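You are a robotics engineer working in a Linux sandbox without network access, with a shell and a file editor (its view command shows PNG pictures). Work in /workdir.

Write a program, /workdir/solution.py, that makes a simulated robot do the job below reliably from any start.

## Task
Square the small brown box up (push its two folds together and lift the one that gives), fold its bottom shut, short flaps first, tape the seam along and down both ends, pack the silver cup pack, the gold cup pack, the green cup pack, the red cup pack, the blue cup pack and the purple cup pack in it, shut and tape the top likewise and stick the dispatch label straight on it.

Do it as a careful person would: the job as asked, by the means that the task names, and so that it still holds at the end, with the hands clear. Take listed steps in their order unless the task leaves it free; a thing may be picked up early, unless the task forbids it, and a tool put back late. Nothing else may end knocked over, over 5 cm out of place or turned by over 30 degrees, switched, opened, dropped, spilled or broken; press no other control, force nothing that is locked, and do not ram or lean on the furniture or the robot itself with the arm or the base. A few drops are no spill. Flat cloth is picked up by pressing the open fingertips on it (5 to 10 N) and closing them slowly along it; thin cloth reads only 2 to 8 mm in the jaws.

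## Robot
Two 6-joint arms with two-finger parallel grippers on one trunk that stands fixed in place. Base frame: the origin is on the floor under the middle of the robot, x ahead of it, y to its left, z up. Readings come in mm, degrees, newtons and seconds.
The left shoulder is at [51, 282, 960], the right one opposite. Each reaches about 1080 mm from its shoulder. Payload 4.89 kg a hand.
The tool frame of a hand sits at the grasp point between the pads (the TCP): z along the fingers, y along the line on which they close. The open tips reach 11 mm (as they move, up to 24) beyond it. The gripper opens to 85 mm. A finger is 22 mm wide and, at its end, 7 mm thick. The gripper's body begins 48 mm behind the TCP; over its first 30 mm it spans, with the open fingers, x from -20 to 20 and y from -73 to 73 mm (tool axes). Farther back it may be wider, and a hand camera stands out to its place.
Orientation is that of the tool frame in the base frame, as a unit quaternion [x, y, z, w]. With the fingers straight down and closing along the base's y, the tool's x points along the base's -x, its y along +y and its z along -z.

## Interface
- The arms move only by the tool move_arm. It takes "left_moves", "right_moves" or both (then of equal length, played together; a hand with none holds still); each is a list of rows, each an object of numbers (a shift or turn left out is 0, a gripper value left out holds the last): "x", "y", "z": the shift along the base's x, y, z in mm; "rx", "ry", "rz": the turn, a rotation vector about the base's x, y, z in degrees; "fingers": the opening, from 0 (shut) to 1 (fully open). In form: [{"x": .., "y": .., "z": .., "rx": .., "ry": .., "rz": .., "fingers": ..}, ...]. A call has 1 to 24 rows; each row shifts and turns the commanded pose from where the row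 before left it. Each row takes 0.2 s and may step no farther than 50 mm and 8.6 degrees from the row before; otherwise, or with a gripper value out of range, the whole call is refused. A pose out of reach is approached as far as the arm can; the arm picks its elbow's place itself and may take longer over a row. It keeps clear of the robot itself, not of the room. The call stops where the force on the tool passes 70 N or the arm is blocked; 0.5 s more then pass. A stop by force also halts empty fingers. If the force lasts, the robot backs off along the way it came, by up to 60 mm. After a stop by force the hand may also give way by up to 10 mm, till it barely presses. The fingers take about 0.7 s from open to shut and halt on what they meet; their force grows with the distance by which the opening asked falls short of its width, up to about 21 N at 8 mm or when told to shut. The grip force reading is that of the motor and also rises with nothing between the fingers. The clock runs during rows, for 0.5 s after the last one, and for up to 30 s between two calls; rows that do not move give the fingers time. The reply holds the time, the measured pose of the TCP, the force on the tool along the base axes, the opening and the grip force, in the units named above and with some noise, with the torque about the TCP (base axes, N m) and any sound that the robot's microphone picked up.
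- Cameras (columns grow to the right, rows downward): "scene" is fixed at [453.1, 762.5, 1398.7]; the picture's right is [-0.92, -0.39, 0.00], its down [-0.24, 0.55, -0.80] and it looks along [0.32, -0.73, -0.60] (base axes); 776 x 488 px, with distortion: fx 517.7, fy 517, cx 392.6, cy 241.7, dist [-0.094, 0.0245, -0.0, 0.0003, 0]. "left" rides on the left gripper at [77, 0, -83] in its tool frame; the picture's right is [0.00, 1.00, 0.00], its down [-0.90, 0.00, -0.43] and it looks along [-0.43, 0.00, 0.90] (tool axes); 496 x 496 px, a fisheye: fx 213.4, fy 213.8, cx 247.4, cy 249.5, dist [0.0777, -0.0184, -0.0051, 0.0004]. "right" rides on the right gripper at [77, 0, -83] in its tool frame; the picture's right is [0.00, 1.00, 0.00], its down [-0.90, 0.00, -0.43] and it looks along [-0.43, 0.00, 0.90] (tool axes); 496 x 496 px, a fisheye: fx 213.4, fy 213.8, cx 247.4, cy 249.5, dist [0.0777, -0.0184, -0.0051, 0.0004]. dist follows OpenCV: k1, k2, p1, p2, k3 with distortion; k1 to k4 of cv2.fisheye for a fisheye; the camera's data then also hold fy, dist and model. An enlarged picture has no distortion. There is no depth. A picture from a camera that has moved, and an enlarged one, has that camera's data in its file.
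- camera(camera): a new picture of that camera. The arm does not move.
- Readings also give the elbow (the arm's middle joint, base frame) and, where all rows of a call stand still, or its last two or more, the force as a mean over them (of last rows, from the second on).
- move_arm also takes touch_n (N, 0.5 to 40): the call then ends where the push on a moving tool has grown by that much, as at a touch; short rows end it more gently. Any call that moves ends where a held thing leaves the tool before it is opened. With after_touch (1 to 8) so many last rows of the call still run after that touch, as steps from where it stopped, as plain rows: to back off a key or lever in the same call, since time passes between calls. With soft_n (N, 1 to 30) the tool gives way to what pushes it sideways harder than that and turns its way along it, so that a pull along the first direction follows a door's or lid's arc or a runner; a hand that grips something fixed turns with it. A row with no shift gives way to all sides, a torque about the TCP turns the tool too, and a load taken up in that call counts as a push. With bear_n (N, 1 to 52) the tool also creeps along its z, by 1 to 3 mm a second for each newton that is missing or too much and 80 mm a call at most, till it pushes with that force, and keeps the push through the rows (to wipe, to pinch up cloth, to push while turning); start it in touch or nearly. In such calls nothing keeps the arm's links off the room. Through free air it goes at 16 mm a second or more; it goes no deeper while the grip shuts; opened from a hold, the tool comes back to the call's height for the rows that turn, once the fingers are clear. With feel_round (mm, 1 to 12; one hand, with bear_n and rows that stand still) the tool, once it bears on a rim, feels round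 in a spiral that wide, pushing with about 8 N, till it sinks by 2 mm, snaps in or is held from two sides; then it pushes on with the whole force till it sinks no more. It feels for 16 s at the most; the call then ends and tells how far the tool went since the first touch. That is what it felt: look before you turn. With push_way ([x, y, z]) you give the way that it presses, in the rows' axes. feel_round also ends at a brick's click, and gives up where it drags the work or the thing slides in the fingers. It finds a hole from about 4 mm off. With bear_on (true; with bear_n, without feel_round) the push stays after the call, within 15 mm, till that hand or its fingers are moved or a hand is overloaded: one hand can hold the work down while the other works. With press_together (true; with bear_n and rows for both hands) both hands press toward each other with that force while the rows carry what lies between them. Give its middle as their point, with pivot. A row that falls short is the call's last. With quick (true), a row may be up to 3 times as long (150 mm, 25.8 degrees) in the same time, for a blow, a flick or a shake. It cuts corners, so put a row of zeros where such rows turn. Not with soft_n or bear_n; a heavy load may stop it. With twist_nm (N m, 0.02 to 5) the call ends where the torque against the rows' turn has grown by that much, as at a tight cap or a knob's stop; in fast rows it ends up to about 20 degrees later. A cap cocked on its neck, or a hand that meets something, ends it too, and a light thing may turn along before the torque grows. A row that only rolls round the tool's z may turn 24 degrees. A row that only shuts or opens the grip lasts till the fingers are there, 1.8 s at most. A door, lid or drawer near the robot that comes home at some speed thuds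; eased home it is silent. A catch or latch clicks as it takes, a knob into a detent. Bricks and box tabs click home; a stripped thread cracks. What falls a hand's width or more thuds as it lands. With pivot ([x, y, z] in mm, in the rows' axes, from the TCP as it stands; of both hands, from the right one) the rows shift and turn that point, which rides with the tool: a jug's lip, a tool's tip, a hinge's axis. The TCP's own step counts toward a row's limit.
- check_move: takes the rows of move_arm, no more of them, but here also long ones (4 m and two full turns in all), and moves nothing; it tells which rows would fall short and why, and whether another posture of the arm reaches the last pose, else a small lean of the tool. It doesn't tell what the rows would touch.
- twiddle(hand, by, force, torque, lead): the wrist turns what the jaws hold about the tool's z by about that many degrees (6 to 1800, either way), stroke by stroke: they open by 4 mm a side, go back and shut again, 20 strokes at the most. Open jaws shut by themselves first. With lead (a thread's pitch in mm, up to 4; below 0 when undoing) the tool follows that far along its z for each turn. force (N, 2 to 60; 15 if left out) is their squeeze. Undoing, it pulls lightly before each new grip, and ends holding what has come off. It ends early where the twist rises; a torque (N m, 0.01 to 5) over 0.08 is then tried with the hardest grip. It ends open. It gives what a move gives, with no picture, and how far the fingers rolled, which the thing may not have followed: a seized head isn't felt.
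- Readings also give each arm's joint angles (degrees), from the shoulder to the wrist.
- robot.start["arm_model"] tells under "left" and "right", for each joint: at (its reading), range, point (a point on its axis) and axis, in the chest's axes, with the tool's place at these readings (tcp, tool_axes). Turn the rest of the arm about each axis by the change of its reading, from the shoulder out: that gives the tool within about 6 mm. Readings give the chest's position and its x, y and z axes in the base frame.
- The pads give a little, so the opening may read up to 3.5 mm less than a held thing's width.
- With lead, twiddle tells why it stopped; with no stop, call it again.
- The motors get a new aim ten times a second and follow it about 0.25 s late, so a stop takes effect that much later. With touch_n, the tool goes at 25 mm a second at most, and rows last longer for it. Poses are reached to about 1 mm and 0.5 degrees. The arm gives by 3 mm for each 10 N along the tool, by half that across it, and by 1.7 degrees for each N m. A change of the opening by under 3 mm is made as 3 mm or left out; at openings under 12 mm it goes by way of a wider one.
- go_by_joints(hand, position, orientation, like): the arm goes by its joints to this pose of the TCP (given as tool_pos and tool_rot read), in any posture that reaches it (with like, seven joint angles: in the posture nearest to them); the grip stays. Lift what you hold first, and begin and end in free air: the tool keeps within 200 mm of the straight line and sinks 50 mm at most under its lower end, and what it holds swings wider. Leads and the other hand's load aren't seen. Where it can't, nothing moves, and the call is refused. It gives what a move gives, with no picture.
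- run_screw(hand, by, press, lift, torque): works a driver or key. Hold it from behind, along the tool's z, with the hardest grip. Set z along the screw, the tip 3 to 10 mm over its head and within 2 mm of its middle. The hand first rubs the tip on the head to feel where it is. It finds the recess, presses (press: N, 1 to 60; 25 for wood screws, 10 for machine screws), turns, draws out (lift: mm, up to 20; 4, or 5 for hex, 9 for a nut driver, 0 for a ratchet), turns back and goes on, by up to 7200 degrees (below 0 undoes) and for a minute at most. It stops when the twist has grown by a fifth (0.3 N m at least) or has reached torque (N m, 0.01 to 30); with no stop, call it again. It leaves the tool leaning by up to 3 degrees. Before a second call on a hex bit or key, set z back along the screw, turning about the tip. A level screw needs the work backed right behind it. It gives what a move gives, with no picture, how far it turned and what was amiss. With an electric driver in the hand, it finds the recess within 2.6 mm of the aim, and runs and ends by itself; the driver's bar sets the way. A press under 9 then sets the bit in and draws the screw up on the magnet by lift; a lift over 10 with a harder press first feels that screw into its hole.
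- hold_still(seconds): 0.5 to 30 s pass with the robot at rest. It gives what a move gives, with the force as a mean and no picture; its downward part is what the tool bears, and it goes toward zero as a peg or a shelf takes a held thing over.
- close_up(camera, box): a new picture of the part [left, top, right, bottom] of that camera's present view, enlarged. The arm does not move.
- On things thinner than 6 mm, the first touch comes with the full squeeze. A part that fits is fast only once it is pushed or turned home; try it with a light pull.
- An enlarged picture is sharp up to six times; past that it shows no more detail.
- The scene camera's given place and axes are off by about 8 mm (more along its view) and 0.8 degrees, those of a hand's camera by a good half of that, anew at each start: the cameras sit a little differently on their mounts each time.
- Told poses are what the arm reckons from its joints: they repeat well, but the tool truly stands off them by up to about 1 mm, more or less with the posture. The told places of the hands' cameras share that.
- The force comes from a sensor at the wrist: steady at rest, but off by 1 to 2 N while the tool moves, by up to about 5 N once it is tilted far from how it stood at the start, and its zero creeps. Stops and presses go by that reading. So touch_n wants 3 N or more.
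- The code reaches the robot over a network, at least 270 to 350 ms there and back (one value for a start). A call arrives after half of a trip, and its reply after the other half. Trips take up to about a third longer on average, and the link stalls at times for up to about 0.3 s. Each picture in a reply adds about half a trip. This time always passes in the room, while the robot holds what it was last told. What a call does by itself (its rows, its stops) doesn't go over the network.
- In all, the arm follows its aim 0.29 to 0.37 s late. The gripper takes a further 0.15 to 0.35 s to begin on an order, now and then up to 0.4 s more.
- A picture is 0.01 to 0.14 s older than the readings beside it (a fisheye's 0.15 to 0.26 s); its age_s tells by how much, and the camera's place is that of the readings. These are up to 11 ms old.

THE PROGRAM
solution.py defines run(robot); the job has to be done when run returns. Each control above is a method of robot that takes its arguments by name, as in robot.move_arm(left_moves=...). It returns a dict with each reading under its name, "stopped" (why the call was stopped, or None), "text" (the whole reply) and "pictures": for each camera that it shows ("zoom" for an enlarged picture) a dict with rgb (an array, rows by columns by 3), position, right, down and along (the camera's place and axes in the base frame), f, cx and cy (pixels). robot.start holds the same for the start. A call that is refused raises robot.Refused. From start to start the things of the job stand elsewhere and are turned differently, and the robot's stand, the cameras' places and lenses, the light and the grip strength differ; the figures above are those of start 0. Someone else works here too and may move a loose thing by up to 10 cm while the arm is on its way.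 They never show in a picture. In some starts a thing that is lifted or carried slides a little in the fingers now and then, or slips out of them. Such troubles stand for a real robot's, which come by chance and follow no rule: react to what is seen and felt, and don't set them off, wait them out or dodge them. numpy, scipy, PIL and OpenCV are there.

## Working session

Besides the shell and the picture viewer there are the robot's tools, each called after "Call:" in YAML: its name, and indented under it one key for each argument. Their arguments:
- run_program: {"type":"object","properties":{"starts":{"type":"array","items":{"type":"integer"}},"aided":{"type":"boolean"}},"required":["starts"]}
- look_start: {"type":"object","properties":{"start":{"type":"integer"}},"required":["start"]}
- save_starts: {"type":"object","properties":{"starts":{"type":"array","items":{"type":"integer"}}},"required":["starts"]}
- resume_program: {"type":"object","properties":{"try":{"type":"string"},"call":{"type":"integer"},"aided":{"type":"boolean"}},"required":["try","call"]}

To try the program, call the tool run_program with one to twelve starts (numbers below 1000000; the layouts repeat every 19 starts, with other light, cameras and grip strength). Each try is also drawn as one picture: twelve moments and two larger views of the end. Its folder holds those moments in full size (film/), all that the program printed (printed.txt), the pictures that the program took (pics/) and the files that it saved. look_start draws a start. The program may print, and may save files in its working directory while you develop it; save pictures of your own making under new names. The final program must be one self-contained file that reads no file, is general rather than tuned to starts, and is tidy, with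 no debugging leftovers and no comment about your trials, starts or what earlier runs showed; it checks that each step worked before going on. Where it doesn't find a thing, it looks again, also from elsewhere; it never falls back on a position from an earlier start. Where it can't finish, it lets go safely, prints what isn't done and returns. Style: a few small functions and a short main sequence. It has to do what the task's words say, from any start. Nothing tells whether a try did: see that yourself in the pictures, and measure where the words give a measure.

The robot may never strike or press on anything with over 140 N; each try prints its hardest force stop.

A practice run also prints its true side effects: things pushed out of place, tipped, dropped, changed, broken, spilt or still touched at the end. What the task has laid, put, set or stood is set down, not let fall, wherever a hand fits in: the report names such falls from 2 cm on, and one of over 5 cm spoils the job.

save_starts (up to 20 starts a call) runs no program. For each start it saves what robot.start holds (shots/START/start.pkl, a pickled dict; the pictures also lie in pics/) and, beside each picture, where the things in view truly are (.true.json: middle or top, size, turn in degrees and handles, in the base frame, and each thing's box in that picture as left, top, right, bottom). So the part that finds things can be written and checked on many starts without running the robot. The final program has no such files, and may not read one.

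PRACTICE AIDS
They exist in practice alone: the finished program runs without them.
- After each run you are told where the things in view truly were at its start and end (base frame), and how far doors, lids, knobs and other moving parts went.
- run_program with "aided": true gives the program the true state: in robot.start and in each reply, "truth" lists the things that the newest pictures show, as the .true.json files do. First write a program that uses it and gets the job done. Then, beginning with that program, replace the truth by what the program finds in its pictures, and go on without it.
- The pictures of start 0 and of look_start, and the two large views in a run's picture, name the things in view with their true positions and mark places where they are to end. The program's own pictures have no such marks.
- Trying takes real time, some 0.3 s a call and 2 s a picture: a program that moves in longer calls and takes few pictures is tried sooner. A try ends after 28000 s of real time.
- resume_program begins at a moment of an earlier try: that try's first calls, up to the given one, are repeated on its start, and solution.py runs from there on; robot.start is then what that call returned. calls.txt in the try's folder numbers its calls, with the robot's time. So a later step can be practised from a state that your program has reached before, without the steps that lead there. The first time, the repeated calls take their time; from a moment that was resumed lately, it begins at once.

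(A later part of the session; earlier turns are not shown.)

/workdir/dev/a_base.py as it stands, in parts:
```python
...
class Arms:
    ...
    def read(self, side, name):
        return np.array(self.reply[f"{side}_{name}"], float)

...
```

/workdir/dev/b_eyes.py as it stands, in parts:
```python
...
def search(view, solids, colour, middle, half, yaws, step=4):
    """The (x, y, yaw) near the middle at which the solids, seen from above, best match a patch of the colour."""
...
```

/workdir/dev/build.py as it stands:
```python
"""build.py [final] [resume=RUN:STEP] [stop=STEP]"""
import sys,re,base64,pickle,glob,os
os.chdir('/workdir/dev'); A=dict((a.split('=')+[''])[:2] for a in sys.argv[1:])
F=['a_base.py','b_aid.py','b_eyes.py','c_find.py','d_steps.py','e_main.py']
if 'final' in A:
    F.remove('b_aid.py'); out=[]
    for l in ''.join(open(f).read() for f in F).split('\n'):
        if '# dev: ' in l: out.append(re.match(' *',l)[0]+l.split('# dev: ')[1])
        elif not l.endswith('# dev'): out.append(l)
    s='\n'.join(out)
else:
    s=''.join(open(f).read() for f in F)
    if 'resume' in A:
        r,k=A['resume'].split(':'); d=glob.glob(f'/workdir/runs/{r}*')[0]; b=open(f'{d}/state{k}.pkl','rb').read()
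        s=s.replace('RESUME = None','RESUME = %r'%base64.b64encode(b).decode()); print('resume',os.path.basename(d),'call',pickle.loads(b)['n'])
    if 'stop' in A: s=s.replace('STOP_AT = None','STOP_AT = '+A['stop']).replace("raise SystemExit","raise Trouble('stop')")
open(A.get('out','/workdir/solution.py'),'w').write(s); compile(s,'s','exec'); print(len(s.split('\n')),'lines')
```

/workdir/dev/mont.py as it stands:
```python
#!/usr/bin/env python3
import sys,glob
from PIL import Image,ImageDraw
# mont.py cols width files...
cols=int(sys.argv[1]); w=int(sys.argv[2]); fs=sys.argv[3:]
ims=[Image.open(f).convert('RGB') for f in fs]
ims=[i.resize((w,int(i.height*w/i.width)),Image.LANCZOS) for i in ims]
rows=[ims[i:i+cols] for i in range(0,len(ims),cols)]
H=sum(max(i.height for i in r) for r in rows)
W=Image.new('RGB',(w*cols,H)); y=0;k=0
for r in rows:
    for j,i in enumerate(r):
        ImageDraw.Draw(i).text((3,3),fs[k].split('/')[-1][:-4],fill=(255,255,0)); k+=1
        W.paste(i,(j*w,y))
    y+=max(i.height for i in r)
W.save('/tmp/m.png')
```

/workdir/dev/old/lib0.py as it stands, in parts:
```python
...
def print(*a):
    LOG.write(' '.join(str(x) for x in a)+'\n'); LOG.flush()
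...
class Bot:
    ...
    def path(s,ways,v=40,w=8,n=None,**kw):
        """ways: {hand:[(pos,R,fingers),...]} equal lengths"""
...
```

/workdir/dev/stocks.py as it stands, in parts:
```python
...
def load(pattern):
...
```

View /workdir/runs/082_start204/film.png

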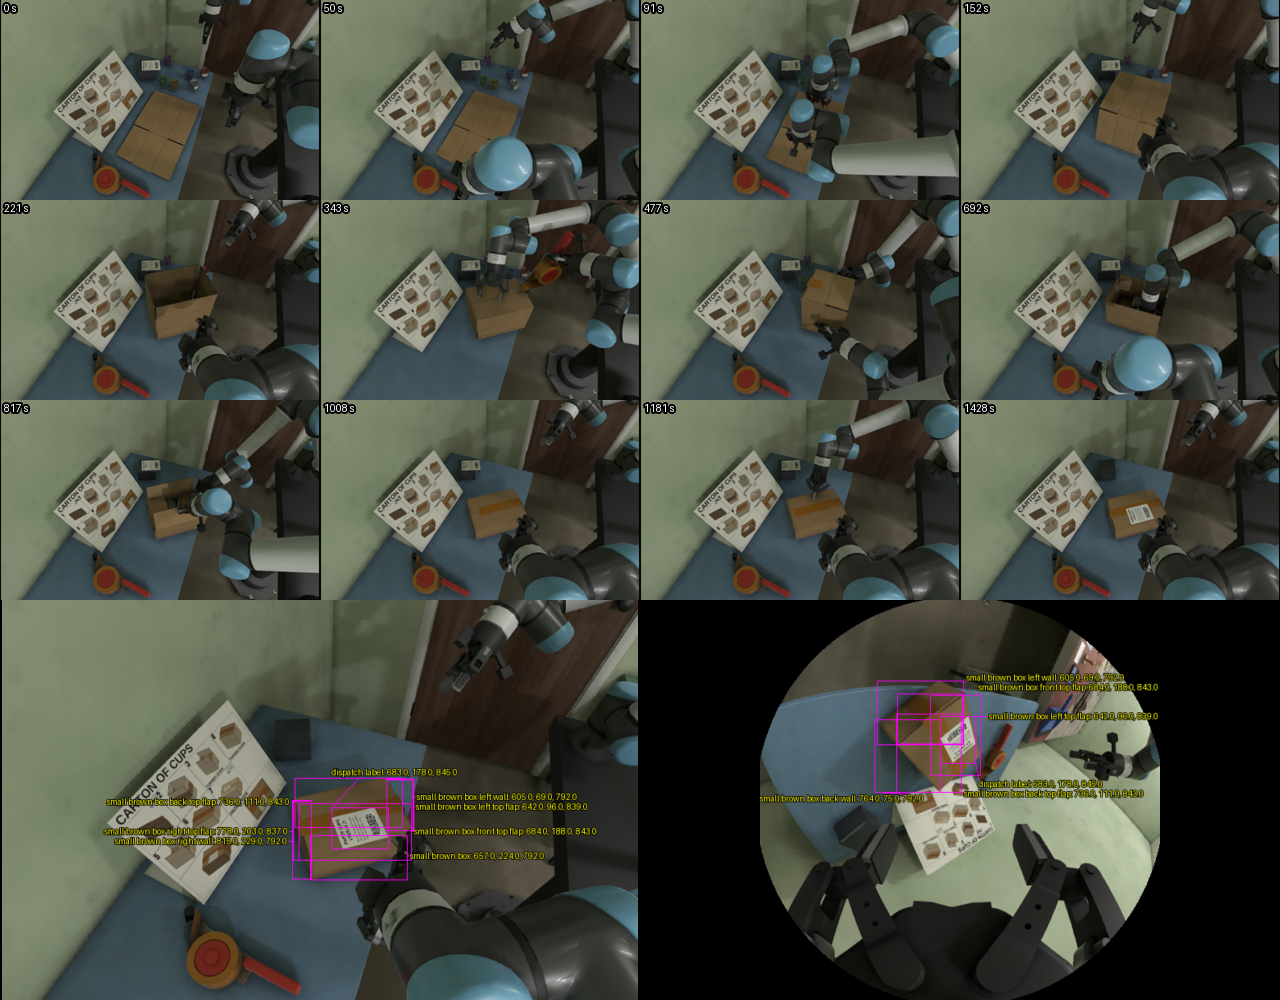

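```bash
cd /workdir/dev; cat > final_check.py <<'E'
"""final_check.py NNN what -> /tmp/m.png ; what = inside | tapes"""
import sys,glob,json,os
import numpy as np
from PIL import Image,ImageDraw
run,what=sys.argv[1:3]
def pics(d):
    out=[]
    for f in sorted(glob.glob(d+'/pics/*.png')):
        b=os.path.basename(f)
        if b.startswith('000'): continue
        out.append((int(b.split('_')[0]),b.split('_')[1][:-4],f,json.load(open(f[:-4]+'.json'))))
    return sorted(out)
rows=[]
for d in sorted(glob.glob(f'/workdir/runs/{run}_*')):
    P=pics(d); s=d.split('start')[1]
    pos=lambda j: np.array(j['position'] if 'position' in j else j['camera']['position'])
    if what=='inside':
        c=[p for p in P if p[1]=='right' and np.linalg.norm(pos(p[3])[:2]-(708,150))<45 and abs(pos(p[3])[2]-1080)<25 and p[0]>200]
        rows.append([(s,p) for p in c[-1:]])
    else:
        c=[(a,b) for a,b in zip(P,P[1:]) if a[1]=='left' and b[1]=='right' and b[0]==a[0]+1 and pos(a[3])[0]>850]
        print(s,[a[0] for a,b in c])
        rows.append([(s,p) for ab in c for p in ab])
import pickle; pickle.dump(rows,open('/tmp/rows.pkl','wb'))
if what=='inside':
    W=Image.new('RGB',(320*4,300*3))
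    for i,r in enumerate(rows):
        for s,p in r:
            im=Image.open(p[2]).convert('RGB').crop((108,10,388,272)).resize((320,300),Image.LANCZOS)
            ImageDraw.Draw(im).text((3,3),f'{s} {p[0]}',fill=(255,255,0)); W.paste(im,(i%4*320,i//4*300))
    W.save('/tmp/m.png')
E
head -c 500 ../runs/082_start200/pics/230_left.json; echo; python3 final_check.py 082 tapes; python3 final_check.py 082 inside
```

```text
{"position": [505.4, 450.5, 1131.9], "right": [0.1961, 0.7519, -0.6294], "down": [0.7116, 0.3325, 0.619], "along": [0.6747, -0.5693, -0.4698], "f": 213.4, "cx": 247.4, "cy": 249.5, "fy": 213.8, "dist": [0.0777, -0.0184, -0.0051, 0.0004], "model": "fisheye", "age_s": 0.231}
200 [234, 510]
201 [230, 532]
202 [231, 509]
203 [254, 605]
204 [236, 513, 590, 667]
205 [235, 537]
206 [235, 510]
207 [233, 510]
208 [230, 537]
209 [232, 507]
210 [234, 509]
211 [230, 508]
```

View /tmp/m.png

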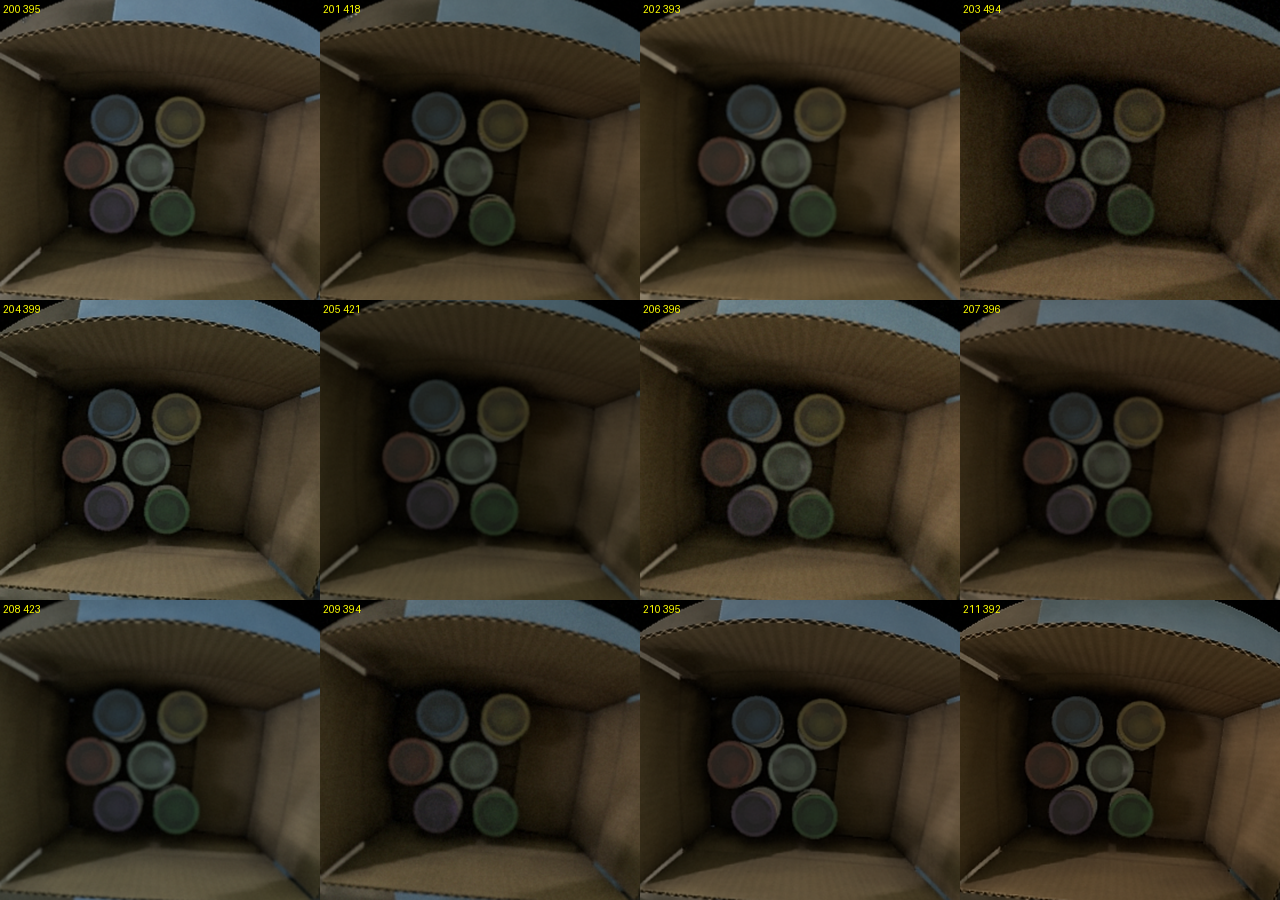

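```bash
cd /workdir/dev; d=../runs/082_start204/pics; python3 mont.py 4 320 $d/236_left.png $d/513_left.png $d/590_left.png $d/667_left.png $d/237_right.png $d/514_right.png $d/591_right.png $d/668_right.png; cat tapecheck.py farleg.py
```

```text
"""tapecheck.py NNN... : rectified seam (top + near leg) from the looks after each taping of dev runs"""
from tv import *
import glob,re,pickle
tiles=[]
for d in sorted(sum((glob.glob(f'/workdir/runs/{n}_*') for n in sys.argv[1:]),[])):
    run=d.split('/')[-1]
    for step in (4,8):
        try: st=pickle.load(open(f'{d}/state{step}.pkl','rb'))
        except FileNotFoundError: continue
        box=Place(*st['box']); P=pics(run); calls=[c for c in P if c<=st['n']][-2:]
        v=[PV(run,c) for c in calls]; v={x.side:x for x in v}
        s,n=np.meshgrid(np.arange(-205,140,.75),np.arange(32,-32,-1.))
        top=np.dstack([np.maximum(s,-133.6),n,np.minimum(2,2+s+133.6)])
        rgb=np.asarray(v['right'].picture['rgb']); im=cv2.remap(rgb,v['right'].pixels(v['right'].local(box.origin+top@box.R.T)).astype(np.float32),None,cv2.INTER_LINEAR)
        t=v['right'].sample(v['right'].tint,v['right'].pixels(v['right'].local(box.origin+top@box.R.T)))
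        o=np.clip(np.nan_to_num(-(t[...,1]+0.38))*400,0,255).astype(np.uint8); im=np.dstack([o,o,o])
        cv2.putText(im,f'{run[:3]}_{run[9:]}:{step}',(2,10),0,.4,(0,255,0)); tiles.append(im)
show(tiles,3,460)
"""farleg.py NNN [starts]: unrolled far end of the seam from each tape check"""
from tv import *
import glob,re,pickle
tiles=[]
for d in sorted(glob.glob(f'/workdir/runs/{sys.argv[1]}_*')):
    run=d.split('/')[-1]
    if sys.argv[2:] and run[9:] not in sys.argv[2:]: continue
    L=open(d+'/log.txt').read().split('\n'); P=pics(run); k=0
    for i,l in enumerate(L):
        if l.startswith('== STEP'): z=932 if l.split()[2]=='3' else 843
        if l.startswith('   box standing'): b=[float(x) for x in re.search(r'\[(.*?)\]',l)[1].split()]
        if m:=re.search(r'#(\d+)',l): n=int(m[1])
        if l.startswith('   tape [') and len(l)<32:
            c=min(c for c in P if c>n and 'left' in P[c] and c>n+1) if 'T#' in L[i-1] else None
            box=Place(b[0],b[1],z,b[2]); v=PV(run,c)
            nn,s=np.meshgrid(np.arange(-45,45,.75),np.arange(85,225,.75))
            pts=np.dstack([np.minimum(s,133.6),nn,np.minimum(3,3-(s-133.6))])
            im=cv2.remap(np.asarray(v.picture['rgb']),v.pixels(v.local(box.origin+pts@box.R.T)).astype(np.float32),None,cv2.INTER_LINEAR)
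            im=np.clip(im*1.5,0,255).astype(np.uint8)
            for t in range(0,90,10): y=int((133.6+t-85)/.75); cv2.line(im,(0,y),(6 if t%50 else 12,y),(255,255,255))
            k+=1; cv2.putText(im,f'{run[9:]}:{z}:{k}',(2,10),0,.4,(0,255,0)); tiles.append(im)
show(tiles,11,120)
```

View /tmp/m.png

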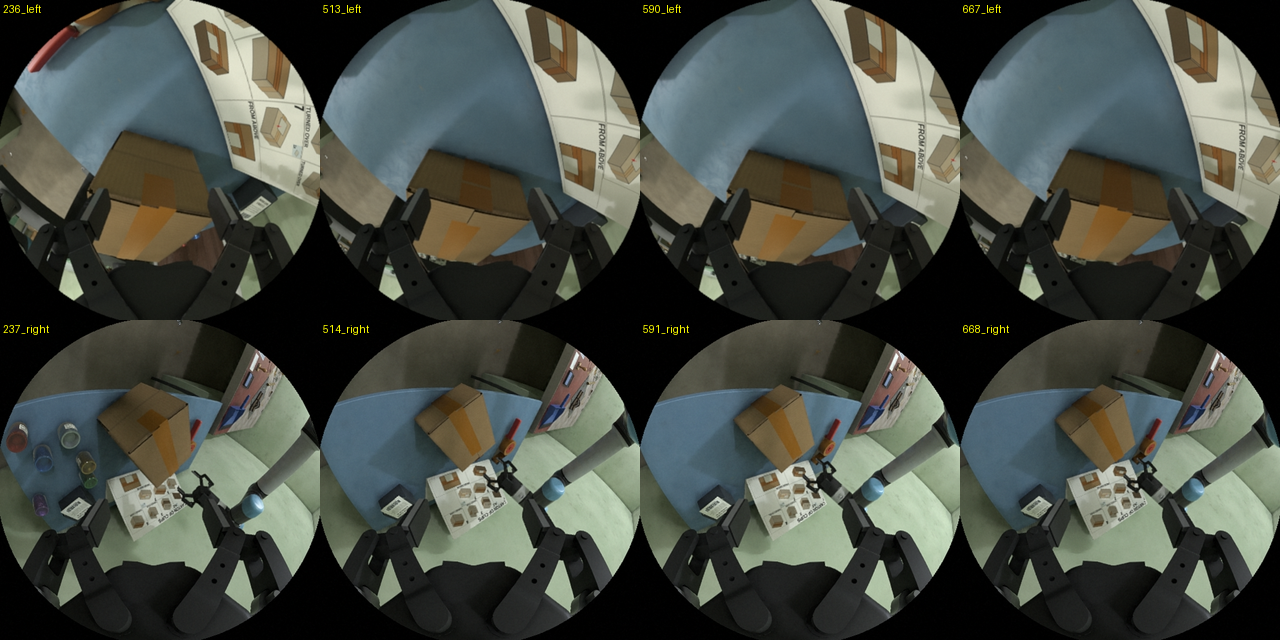

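```bash
cd /workdir/dev; cat >> final_check.py <<'E'
if what=='tapes':
    W=Image.new('RGB',(160*8,150*6))
    for i,r in enumerate(rows):
        r=[x for x in r[:2]]+[x for x in r[-2:]] if len(r)>=4 else r
        if len(sys.argv)>3: pass
        for k,(s,p) in enumerate(r):
            box=(130,190,340,400) if p[1]=='left' else (140,85,310,255)
            im=Image.open(p[2]).convert('RGB').crop(box).resize((160,150),Image.LANCZOS).point(lambda v:min(255,v*1.5))
            ImageDraw.Draw(im).text((3,3),f'{s} {p[0]}',fill=(255,255,0)); W.paste(im,((i%2*4+k)*160,i//2*150))
    W.save('/tmp/m.png')
E
python3 final_check.py 082 tapes >/dev/null
```

```text
(no output)
```

View /tmp/m.png

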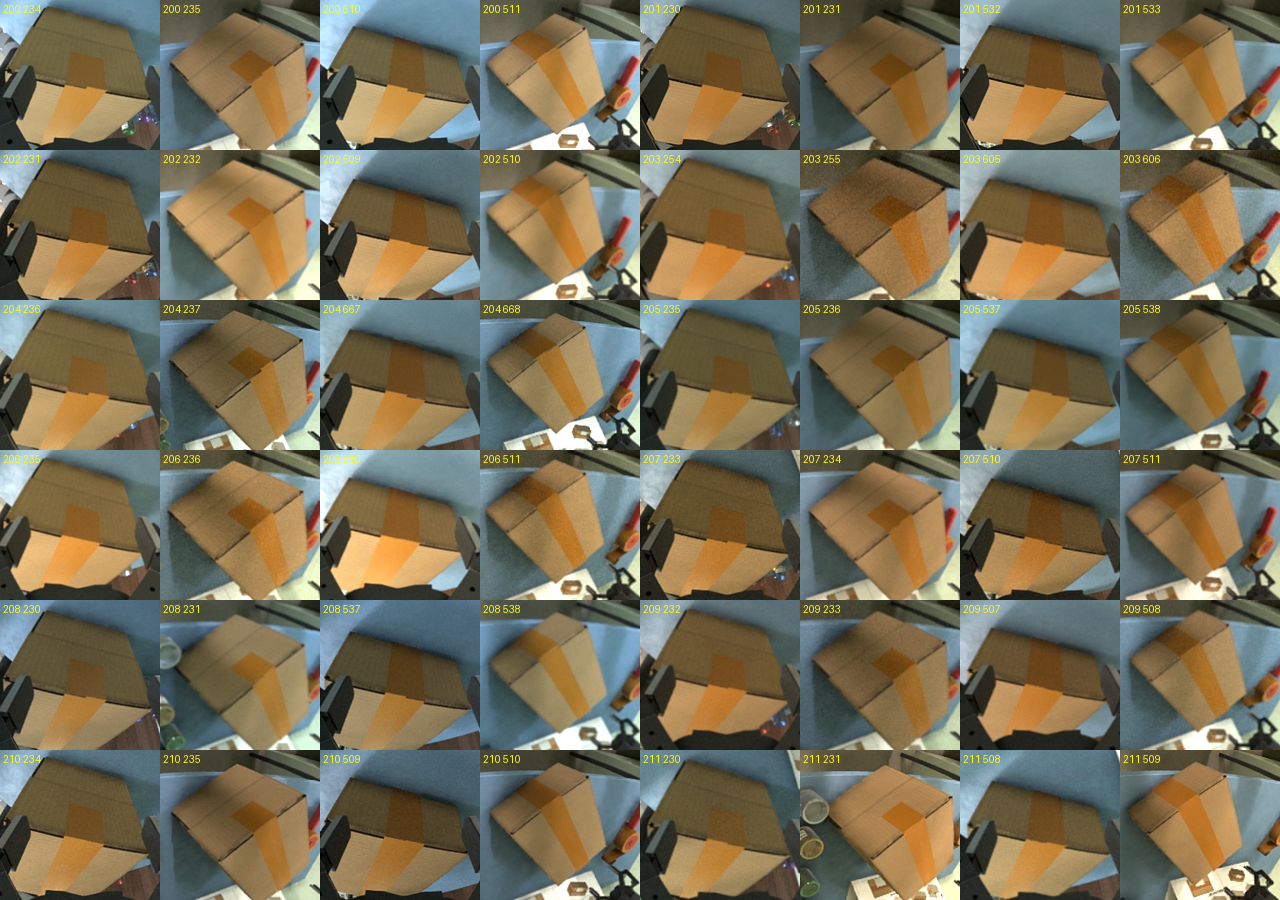

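```bash
cd /workdir/runs; for s in 200 201 203 205 208; do echo "$s: $(awk '{c=$NF; printf "%s", (c=="move_arm"?"m":c=="camera"?"C":c=="hold_still"?".":"?")}' 082_start$s/calls.txt | cut -c140-470)"; done; ls 082_start201/pics | grep png | awk -F_ '$1>255 && $1<425' | tr '\n' ' '; echo; ls 082_start205/pics | grep png | awk -F_ '$1>255 && $1<425' | tr '\n' ' '; echo;  ls 082_start208/pics | grep png | awk -F_ '$1>255 && $1<425' | tr '\n' ' '; echo;  ls 082_start203/pics | grep png | awk -F_ '$1>150 && $1<500' | tr '\n' ' '
```

```text
200: mm.Cm.m.m.m.mmmm.Cm.m.m.mmmmmmmm.Cm.m.mmmmmmmmmmmm.CCm.CCmm.Cm.Cm.Cmmmmmmmmmmmmmmmm.CCmm.Cm.Cmm.mmmmm.m.Cmm.Cm.Cmm.mmmmm.m.Cmm.Cm.Cmm.mmmmm.m.Cmm.Cm.Cmm.mmmmm.m.Cmm.Cm.Cmm.mmmmm.m.Cmm.Cm.Cmm.mmmmm.m.Cmm.Cm.Cmm.CCmmmmmmmm.CCmmmm.mmmmm.mmmm.mmmmmm.Cm.Cm.Cmm.Cmmm.Cmm.Cm.m.m.mmmm.Cm.m.m.mmmmmmmm.Cm.m.mmmmmmmmmmmm.CCm.CCmm.Cmmmmmm.Cmm
201: m.Cm.m.m.mmmm.Cm.m.mmmmmmmm.Cm.m.mmmmmmmmmmmm.CCm.CCmm.Cm.Cm.Cmmmmmmmmmmmmmmmmm.CCmm.Cm.Cmm.mmmmm.m.Cmm.Cm.Cmm.mmmmm.m.Cmm.Cm.Cmm.mmmmm.m.Cmm.Cm.Cmm.Cm.Cm.Cm.Cm.Cmmm.Cm.Cmm.mmmmm.m.Cmm.Cm.Cmm.mmmmm.m.Cmm.Cm.Cmm.mmmmm.m.Cmm.Cm.Cmm.CCmmmmmmmm.CCmmmm.mmmmm.mmmm.mmmmmm.Cm.Cm.Cmm.Cmmm.Cmm.Cm.m.m.m.mmmm.Cm.m.mmmmmmmm.Cm.m.mmmmmmmmmmmm.
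203: mmmmmmmm.Cm.Cmm.Cmmm.Cmm.Cm.m.m.mmmm.Cm.m.mmmmmmmm.Cm.m.mmmmmmmmmmmm.CCm.CCmm.Cm.Cm.Cmmmmmmmmmmmmmmmm.CCmm.Cm.Cmm.mmmmm.m.Cmm.Cm.Cmm.mmmmm.m.Cmm.Cm.Cmm.mmmmm.m.Cmm.Cm.Cmm.mmmmm.m.Cmm.Cm.Cmm.mmmmm.m.Cmm.Cm.Cmm.mmm...mmm.Cm.Cm.Cm.Cm.Cmm.Cmmmmm.mmmm.mmmmm.mmm.mm.Cm.Cm.Cm.Cm.Cmmm.Cm.Cmm.mmmmm.m.Cmm.Cm.Cmm.CCmmmmmmmm.CCmmmm.mmmmm.mmmm
205: m.Cm.m.m.m.mmmm.Cm.m.m.mmmmmmmm.Cm.m.mmmmmmmmmmmm.CCm.CCmm.Cm.Cm.Cmmmmmmmmmmmmmmmm.CCmm.Cm.Cmm.mmmmm.m.Cmm.Cm.Cmm.mmmmm.m.Cmm.Cm.Cmm.mmmmm.m.Cmm.Cm.Cmm.mmmmm.m.Cmm.Cm.Cmm.Cm.Cm.Cm.Cm.Cmmm.Cm.Cmm.mmmmm.m.Cmm.Cm.Cmm.mmmmm.m.Cmm.Cm.Cmm.CCmmmmmmmm.CCmmmm.mmmmm.mmmm.mmmmmm.Cm.Cm.Cmm.Cmmm.Cmm.Cm.m.m.m.mmmm.Cm.m.m.mmmmmmmm.Cm.m.mmmmmmmm
208: m.Cm.m.m.mmmm.Cm.m.m.mmmmmmmm.Cm.m.mmmmmmmmmmmm.CCm.CCmm.Cm.Cm.Cmmmmmmmmmmmmmmmm.CCmm.Cm.Cmm.m.mmmmm.m.Cmm.Cm.Cmm.Cm.Cm.Cm.Cm.Cmmm.Cm.Cmm.mmmmm.m.Cmm.Cm.Cmmmmm.mmmmmm.m.Cmm.Cm.Cmm.mmmmm.m.Cmm.Cm.Cmm.mmmmm.m.Cmm.Cm.Cmm.mmmmm.m.Cmm.Cm.Cmm.CCmmmmmmmm.CCmmmm.mmmmm.mmmm.mmmmmm.Cm.Cm.Cmm.Cmmm.Cmm.Cm.m.m.mmmm.Cm.m.m.mmmmmmmm.Cm.m.mmmmmm
263_left.png 264_right.png 268_right.png 271_right.png 284_right.png 288_right.png 292_right.png 304_right.png 309_right.png 312_right.png 325_right.png 329_right.png 332_right.png 336_right.png 340_right.png 343_right.png 346_right.png 349_right.png 354_right.png 357_right.png 370_right.png 374_right.png 378_right.png 390_right.png 395_right.png 398_right.png 410_right.png 414_right.png 418_right.png 422_left.png 423_right.png 
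266_left.png 267_right.png 272_right.png 275_right.png 288_right.png 292_right.png 295_right.png 308_right.png 312_right.png 315_right.png 328_right.png 332_right.png 336_right.png 348_right.png 353_right.png 356_right.png 360_right.png 363_right.png 366_right.png 369_right.png 373_right.png 378_right.png 381_right.png 394_right.png 398_right.png 401_right.png 414_right.png 418_right.png 421_right.png 
262_left.png 263_right.png 267_right.png 270_right.png 285_right.png 290_right.png 293_right.png 297_right.png 300_right.png 303_right.png 307_right.png 310_right.png 315_right.png 318_right.png 331_right.png 335_right.png 338_right.png 355_right.png 360_right.png 363_right.png 375_right.png 380_right.png 383_right.png 395_right.png 400_right.png 403_right.png 415_right.png 420_right.png 423_right.png 
155_left.png 158_left.png 161_left.png 166_left.png 172_left.png 184_left.png 187_left.png 192_left.png 198_left.png 202_left.png 215_left.png 230_left.png 250_left.png 251_right.png 254_left.png 255_right.png 260_right.png 263_right.png 266_right.png 286_left.png 287_right.png 291_right.png 294_right.png 307_right.png 311_right.png 314_right.png 327_right.png 332_right.png 335_right.png 347_right.png 352_right.png 355_right.png 367_right.png 372_right.png 375_right.png 388_right.png 392_right.png 395_right.png 410_right.png 413_right.png 416_right.png 419_right.png 422_right.png 426_right.png 453_right.png 456_right.png 459_right.png 462_right.png 465_right.png 471_right.png 474_right.png 486_right.png 490_right.png 494_right.png 498_left.png 499_right.png 
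```

```bash
cd /workdir/dev; r=../runs/082_start; python3 mont.py 4 320 ${r}201/pics/329_right.png ${r}201/pics/332_right.png ${r}205/pics/353_right.png ${r}205/pics/356_right.png ${r}208/pics/290_right.png ${r}208/pics/293_right.png ${r}203/pics/426_right.png ${r}203/pics/459_right.png ${r}203/pics/161_left.png ${r}203/pics/172_left.png ${r}203/pics/184_left.png ${r}203/pics/192_left.png
```

```text
(no output)
```

View /tmp/m.png

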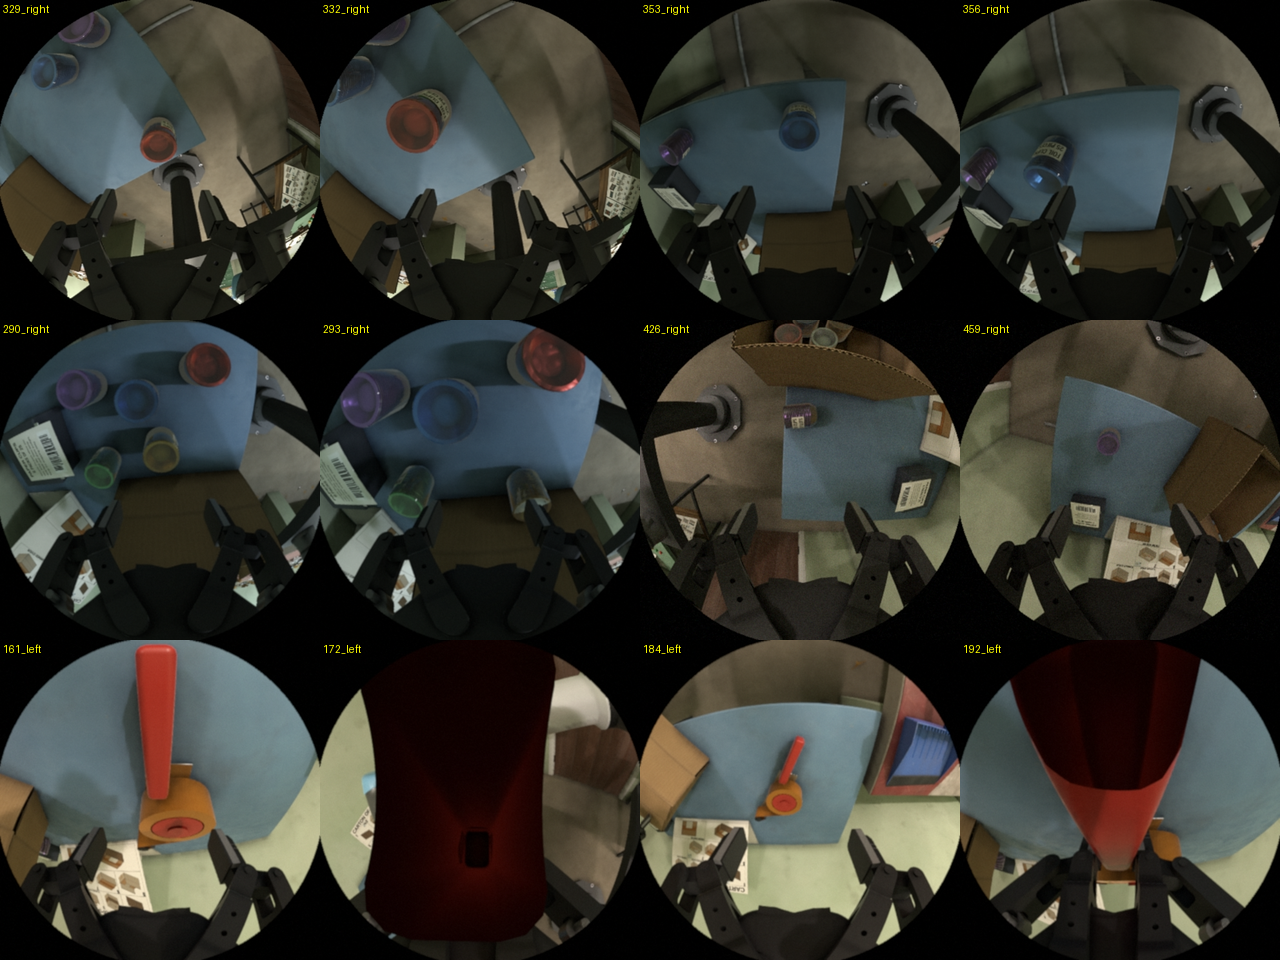

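```bash
cd /workdir/dev
python3 build.py stop=8
```

```text
1660 lines
```

Call:
run_program:
  starts: [204]
  aided: true

```text
start 204: the program ran to its end; ended at 1016 s after 467 calls; force stops 0; side effects: none; picture: runs/083_start204/film.png
truly, at the start (base frame, mm): small brown box middle [761.0, 327.0, 742.0], turned -94.0 degrees; silver cup pack middle [669.0, -92.0, 774.0], turned -117.0 degrees; small brown box inside top [716.0, 331.0, 833.0], turned -94.0 degrees; gold cup pack middle [780.0, -52.0, 774.0], turned -3.0 degrees; green cup pack middle [853.0, -52.0, 774.0], turned 92.0 degrees; red cup pack middle [633.0, -219.0, 774.0], turned -159.0 degrees; blue cup pack middle [715.0, -174.0, 774.0], turned -1.0 degrees; purple cup pack middle [892.0, -247.0, 774.0], turned 12.0 degrees; dispatch label middle [961.0, -125.0, 815.0], turned -66.0 degrees; small brown box back bottom flap middle [651.0, 155.0, 752.0], turned to 0.0 degrees (shut 90.0, open 0.0); small brown box front bottom flap middle [665.0, 334.0, 742.0], turned to 0.0 degrees (shut 90.0, open 0.0); small brown box left bottom flap middle [672.0, 374.0, 749.0], turned to 0.0 degrees (shut 90.0, open 0.0); small brown box right bottom flap middle [652.0, 115.0, 745.0], turned to -0.0 degrees (shut 90.0, open 0.0); label feeder middle [985.0, -114.0, 777.0], turned -66.0 degrees; small brown box back wall middle [747.0, 148.0, 752.0], turned to 178.0 degrees (shut 90.0, open 0.0); small brown box left wall middle [764.0, 367.0, 749.0], turned to 2.0 degrees (shut 90.0, open 0.0)
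truly, at the end (base frame, mm): small brown box middle [656.0, 224.0, 792.0], turned 37.0 degrees; dispatch label middle [961.0, -125.0, 815.0], turned -66.0 degrees; small brown box left top flap middle [642.0, 96.0, 839.0], turned to 90.0 degrees (shut 90.0, open 0.0); small brown box front top flap middle [683.0, 187.0, 843.0], turned to 90.2 degrees (shut 90.0, open 0.0); small brown box left wall middle [605.0, 69.0, 792.0], turned to 91.4 degrees (shut 90.0, open 0.0); small brown box back top flap middle [736.0, 111.0, 843.0], turned to 90.3 degrees (shut 90.0, open 0.0); small brown box right top flap middle [777.0, 202.0, 837.0], turned to 92.1 degrees (shut 90.0, open 0.0); small brown box back wall middle [763.0, 75.0, 792.0], turned to 88.6 degrees (shut 90.0, open 0.0); small brown box right wall middle [814.0, 229.0, 792.0], turned to 91.4 degrees (shut 90.0, open 0.0)
truly, parts that move: small brown box back bottom flap turns from 90 (shut) to 0 (open) degrees: 0 at the start, 0 to 90.4 on the way, 90 at the end; small brown box front bottom flap turns from 90 (shut) to 0 (open) degrees: 0 at the start, 0 to 90.4 on the way, 90 at the end; small brown box left bottom flap turns from 90 (shut) to 0 (open) degrees: 0 at the start, -2 to 154.9 on the way, 90 at the end; small brown box right bottom flap turns from 90 (shut) to 0 (open) degrees: -0 at the start, -0.1 to 154.4 on the way, 89.7 at the end; small brown box back wall turns from 90 (shut) to 0 (open) degrees: 178 at the start, 45 to 178 on the way, 88.6 at the end; small brown box left wall turns from 90 (shut) to 0 (open) degrees: 2 at the start, 2 to 135 on the way, 91.4 at the end; small brown box left top flap turns from 90 (shut) to 0 (open) degrees: 0 at the start, 0 to 104.5 on the way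, 90 at the end; small brown box right wall turns from 90 (shut) to 0 (open) degrees: 2 at the start, 2 to 135 on the way, 91.4 at the end
Stopped, because stop. Not done: stick the label on.
```

```bash
cd /workdir/dev; cp old/solution_082.py ../solution.py; awk '/== STEP 3/,/== STEP 4/' ../runs/083_start204/log.txt | grep -E "roll|feel|seat|tape|SLIP" | cut -c1-170; echo; awk '/== STEP 7/,0' ../runs/083_start204/log.txt | grep -E "roll|feel|seat|tape|SLIP" | cut -c1-170; echo; for d in ../runs/081_*; do echo -n "${d: -3}: "; awk '/== STEP 7/,/== STEP 8/' $d/log.txt | grep -E "^roll \[(120|150)" | tail -2 | sed -E 's/.*roll (\[[^]]*\]).* F(\[[^]]*\]).*/\1 \2/' | tr '\n' ' '; echo; done
```

```text
== STEP 3 tape the bottom #123 t=279
     T#129 red tape gun [842.0, 558.0, 769.0] -6.0 0 [[747.0, 550.0, 769.0]]
   seat [-0.5 -0.9 -0.8 -0.7  0.5] 0.86 grip 19.9 true h[ 1.4 -0.  -0.8] c[ 1.7 -0.7 -1. ] swing -0.1
   seat [-1.6  1.1 -1.3 -0.1 -1.5] 0.92 grip 19.9 true h[ 1.  -0.1 -1.8] c[ 0.9  0.2 -0.1] swing 1.0
roll [-158  -40  110] #140 t=316 | l e[-0.6  0.1 -0.2] F[-0.7,-2.2,-4.3] w22.0
   seat [-1.3  1.2 -1.2 -0.2 -1.3] 0.9 grip 20.1 true h[ 1.3 -0.4 -2.6] c[ 1.2  0.4 -0.7] swing 1.2
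   feel -3 0.5
   feel 0 2.3
   feel 3 3.6
   feel 6 4.7
roll [-127.1  -36.   110. ] #154 t=334 | l e[-1.  -0.6 -0.7] F[-4.0,-4.9,-5.1] w22.8
roll [-130.1   18.   110. ] #155 t=338 | l e[-0.1  0.3  0.4] F[-0.7,-2.0,-4.9] w22.0
roll [-122   21  108] #156 t=340 | l e[-0.1  0.4 -0.1] F[-1.0,-2.2,-4.8] w22.0
   seat [-2.5  0.7 -1.4 -0.3 -1.6] 0.89 grip 19.8 true h[ 2.2 -0.4 -1. ] c[ 1.8 -0.1 -0.5] swing 0.3
   feel -3 1.8
   feel 0 7.2
roll [-100.     8.8  105. ] #166 t=353 | l e[0.1 0.1 1.5] F[-1.3,-2.4,1.6] w22.0
roll [120.    6.3  42. ] #170 t=369 | l e[-0.1  0.5  1.1] F[-0.8,-2.1,-1.1] w22.4
roll [150   2  35] #171 t=373 | l e[0.6 0.8 1.3] F[-0.5,-2.2,-3.4] w22.0
roll [151 -14  35] #172 t=375 | l e[0.3 0.9 1. ] F[-0.3,-1.8,-3.3] w22.0
   seat [-2.4  2.3 -0.8 -0.2 -1.3] 0.89 grip 20.1 true h[ 1.2  0.4 -3.3] c[ 0.9 -0.4 -0.2] swing 2.0
   feel -3 4.6
roll [134.2 -42.2  35. ] #180 t=386 | l e[1.  1.8 1.4] F[3.3,0.3,-2.9] w23.9
roll [135.2 -42.2  50. ] #181 t=391 | l e[1.1 0.8 0.1] F[3.4,0.7,-4.7] w23.9
   tape [41. 16. 19. 20.]
   tape [40. 56. 55. 53. 40. 38. 38. 38. 39. 39. 39. 38. 37. 36. 33. 32. 30. 28. 28.]

== STEP 7 tape the top #392 t=859
     T#398 red tape gun [844.0, 557.0, 769.0] -5.0 0 [[750.0, 548.0, 769.0]]
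   seat [-0.6 -1.  -1.1 -0.5  0.5] 0.85 grip 20.1 true h[ 1.2  0.4 -0.6] c[ 1.5 -0.4 -0.7] swing -0.1
   seat [-1.5  0.5 -1.3 -0.2 -2. ] 0.91 grip 19.6 true h[ 1.5 -0.1 -0.4] c[ 0.7 -0.1 -0.8] swing -0.2
roll [-158  -40  110] #409 t=896 | l e[-0.8  0.3  0.2] F[-0.8,-1.9,-4.7] w22.0
   seat [-1.7  0.8 -1.2 -0.  -1.9] 0.88 grip 19.5 true h[ 1.4 -0.5 -1.2] c[ 1.4  0.1 -0.8] swing 0.2
   feel -3 2.2
   feel 0 3.6
   feel 3 4.3
roll [-129.5  -36.   110. ] #421 t=912 | l e[-0.1 -0.3 -0.9] F[-4.2,-4.8,-5.5] w22.8
roll [-132.5   18.   110. ] #422 t=916 | l e[ 0.4  0.4 -0.3] F[-0.5,-2.2,-4.8] w22.0
roll [-122   21  108] #423 t=918 | l e[0.9 0.6 0.2] F[-1.3,-1.7,-4.9] w22.0
   seat [-2.4  0.4 -1.3 -0.3 -2.3] 0.87 grip 19.6 true h[ 2.3 -0.8 -0.2] c[ 1.5  0.6 -0.2] swing -0.1
   feel -3 3.3
   feel 0 7.4
roll [-100.     8.9  105. ] #433 t=931 | l e[-0.6 -0.1  1.3] F[-1.2,-2.9,2.4] w22.0
roll [120.    6.4  42. ] #437 t=947 | l e[0.6 0.1 1.1] F[-0.7,-2.1,-0.5] w22.4
roll [150   2  35] #438 t=951 | l e[0.5 0.3 0.9] F[-0.4,-1.8,-3.4] w22.0
roll [151 -14  35] #439 t=953 | l e[0.4 0.1 0.4] F[-0.4,-1.8,-3.5] w22.0
   seat [-2.4  1.7 -0.9 -0.3 -1.6] 0.88 grip 20.0 true h[ 0.6 -0.1 -2.5] c[0.9 0.4 0.1] swing 1.6
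   feel -3 4.4
roll [133.9 -41.9  35. ] #447 t=964 | l e[1.  1.2 0.9] F[3.0,0.4,-2.7] w23.2
roll [134.9 -41.9  50. ] #448 t=969 | l e[1.2 0.9 0.3] F[2.7,0.7,-4.7] w23.6
   tape [45. 20. 20. 25.]
   tape [44. 51. 48. 34. 45. 45. 47. 47. 48. 48. 49. 49. 51. 52. 53. 51. 47. 44. 43.]

138: [120.   5.  42.] [1.1,-3.4,0.2] [150   2  35] [1.8,-3.4,-4.9] 
139: [120.    5.7  42. ] [-1.8,2.0,-1.0] [150   2  35] [-0.7,2.7,-6.3] 
140: [120.    8.1  42. ] [1.5,4.2,-2.9] [150   2  35] [1.6,4.6,-6.6] 
141: [120.    6.2  42. ] [0.4,-0.9,1.2] [150   2  35] [1.2,0.1,-3.8] 
142: [120.    6.2  42. ] [0.4,6.6,3.3] [150   2  35] [0.8,6.5,0.1] 
143: [120.    6.1  42. ] [-4.9,-1.0,0.3] [150   2  35] [-4.4,-1.0,-2.6] 
144: 
145: [120.    7.6  42. ] [6.0,4.3,4.4] [150   2  35] [6.5,3.3,1.5] 
146: [120.   8.  42.] [2.5,-2.9,1.2] [150   2  35] [2.8,-3.3,-0.7] 
147: [120.    3.2  42. ] [-0.4,2.6,1.8] [150   2  35] [0.2,3.7,-2.1] 
148: [120.    6.1  42. ] [5.1,-3.0,-0.7] [150   2  35] [4.4,-2.6,-5.1] 
149: [120.   6.  42.] [2.7,-1.0,0.7] [150   2  35] [3.5,-2.1,-1.2] 
```

```bash
cd /workdir/dev; cat > topforce.py <<'E'
"""topforce.py NNN...: push at both ends of the top pass and the swing in the jaws"""
import sys,glob,re
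for d in sorted(sum((glob.glob(f'/workdir/runs/{n}_*') for n in sys.argv[1:]),[])):
    L=open(d+'/log.txt').read().split('\n'); out=[]
    F=lambda l:[float(x) for x in re.search(r'F\[(.*?)\]',l)[1].split(',')]
    for i,l in enumerate(L):
        if l.startswith('roll [120'):
            a=next(x for x in L[i::-1] if x.startswith('roll [-100')); z=next(x for x in L[i::-1] if x.startswith('roll [-122'))
            try: f=next(x for x in L[i:] if x.startswith('roll [151'))
            except StopIteration: continue
            s0=next(x for x in L[i::-1] if x.startswith('   seat')); s1=next(x for x in L[i:] if x.startswith('   seat'))
            sw=lambda s: s.split('swing')[-1].strip()
            out.append(f"top {a.split()[2]:>4} near {F(a)[2]-F(z)[2]:.1f} far {F(l)[2]-F(f)[2]:.1f} sw {sw(s0)}>{sw(s1)}")
    print(d[-12:],'grip',re.search(r'grip (\S+)',s1)[1],' | '.join(out))
E
python3 topforce.py 079 081 083
```

```text
079_start106 grip 20.6 top  8.1 near 7.8 far 1.5 sw 1.0>0.6 | top  8.6 near 6.4 far 0.7 sw -4.6>-4.1
079_start119 grip 43.5 top   9. near 7.3 far 2.3 sw 0.6>2.0 | top  8.1 near 6.4 far 2.7 sw 0.7>2.6 | top  8.7 near 8.8 far 3.2 sw 0.4>2.4 | top  7.6 near 7.3 far 1.8 sw 0.7>1.5 | top  8.4 near 7.7 far 2.4 sw 1.2>3.3 | top   9. near 4.3 far 0.7 sw -1.0>-0.5
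079_start127 grip 43.5 
079_start129 grip 39.5 top  8.4 near 6.4 far 3.5 sw -0.6>0.8 | top 10.5 near 5.9 far 1.1 sw 0.5>2.7
079_start130 grip 36.3 top   7. near 7.7 far 4.0 sw -3.4>-1.2
079_start131 grip 26.8 top  8.3 near 7.7 far 0.0 sw 0.2>1.7 | top  8.6 near 6.6 far 2.0 sw 0.2>3.6 | top  8.2 near 4.9 far 2.7 sw -3.5>-3.5 | top  8.2 near 7.2 far 2.8 sw 0.9>2.2 | top  9.7 near 5.3 far 0.6 sw 0.4>3.7
079_start132 grip 33.2 top  7.9 near 6.6 far 5.0 sw 1.8>2.2 | top  8.3 near 7.0 far 2.5 sw 1.5>3.3 | top  7.1 near 8.2 far 4.4 sw 1.5>3.4 | top  7.2 near 5.6 far 3.2 sw -6.6>-4.0 | top  9.7 near 7.5 far 1.5 sw -0.6>1.5 | top  7.1 near 9.3 far 4.9 sw 0.6>4.8 | top  7.7 near 9.0 far 4.2 sw 1.2>5.2 | top  9.3 near 4.1 far 2.4 sw -4.6>-2.9
079_start133 grip 29.9 top  7.8 near 5.9 far 3.6 sw 0.8>2.3 | top  7.6 near 6.9 far 4.0 sw 0.6>1.4 | top  7.3 near 7.8 far 3.3 sw -0.1>2.1 | top 10.6 near 6.7 far 0.6 sw -3.9>-0.2
079_start134 grip 23.5 top  8.8 near 5.5 far 3.0 sw -0.5>-0.6 | top  8.6 near 7.0 far 3.4 sw 1.6>2.3
079_start135 grip 44.7 top  8.2 near 7.1 far 4.2 sw 1.3>2.9 | top  7.8 near 7.7 far 3.7 sw 1.3>3.5 | top   7. near 6.7 far 3.3 sw -1.4>0.4 | top  8.5 near 7.7 far 4.9 sw 1.0>3.5
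079_start136 grip 39.3 top  7.2 near 6.6 far 3.0 sw 0.6>3.3 | top  8.9 near 7.4 far 3.1 sw 1.2>4.1 | top  10. near 7.0 far 1.5 sw 0.4>3.9 | top 10.5 near 7.5 far 2.1 sw 1.1>4.2 | top  8.6 near 8.6 far 2.1 sw 0.7>3.8 | top  8.7 near 7.7 far 3.3 sw 0.7>4.3 | top 10.2 near 7.4 far 1.2 sw 0.8>4.0 | top  9.9 near 6.8 far 1.1 sw 0.6>2.6
079_start137 grip 31.1 top  8.5 near 7.8 far 2.7 sw -0.1>2.0 | top  8.6 near 7.9 far 3.8 sw -0.3>0.6
081_start138 grip 37.4 top  7.7 near 7.1 far 5.2 sw 0.1>1.9 | top  7.5 near 8.5 far 5.6 sw 0.7>1.6
081_start139 grip 38.9 top  8.6 near 8.1 far 4.9 sw 0.5>3.4 | top  8.2 near 6.7 far 4.7 sw 1.5>4.1
081_start140 grip 37.3 top  11. near 6.8 far 4.6 sw -0.9>0.9 | top 10.6 near 7.1 far 3.2 sw -3.8>-1.2
081_start141 grip 23.8 top   8. near 7.1 far 2.7 sw 1.1>1.0 | top  8.7 near 7.3 far 4.4 sw -0.0>0.8
081_start142 grip 39.6 top  8.2 near 7.3 far 3.9 sw 0.6>1.2 | top  8.7 near 6.5 far 3.0 sw 0.6>2.3
081_start143 grip 20.9 top  8.5 near 7.3 far 3.3 sw -0.3>0.2 | top  8.6 near 7.6 far 2.4 sw 1.1>1.2
081_start144 grip 30.6 top  8.6 near 5.1 far 3.3 sw -2.8>-2.5
081_start145 grip 24.0 top  9.8 near 7.9 far 3.2 sw 0.9>0.4 | top 10.1 near 5.0 far 2.9 sw -1.0>0.5
081_start146 grip 38.4 top  8.5 near 7.2 far 4.2 sw 1.2>2.8 | top 10.5 near 6.0 far 1.9 sw 0.7>2.2
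081_start147 grip 29.5 top  7.9 near 8.2 far 4.0 sw 1.5>4.0 | top  5.7 near 7.5 far 4.0 sw 1.3>3.2
081_start148 grip 31.8 top  9.9 near 7.6 far 4.5 sw 0.3>2.7 | top  8.6 near 6.4 far 4.3 sw 0.8>2.3
081_start149 grip 37.9 top  8.4 near 6.7 far 3.0 sw 1.8>3.6 | top  8.5 near 7.6 far 2.2 sw -1.7>0.7
083_start204 grip 20.0 top  8.8 near 6.4 far 2.2 sw 0.3>2.0 | top  8.9 near 7.3 far 3.0 sw -0.1>1.6
```

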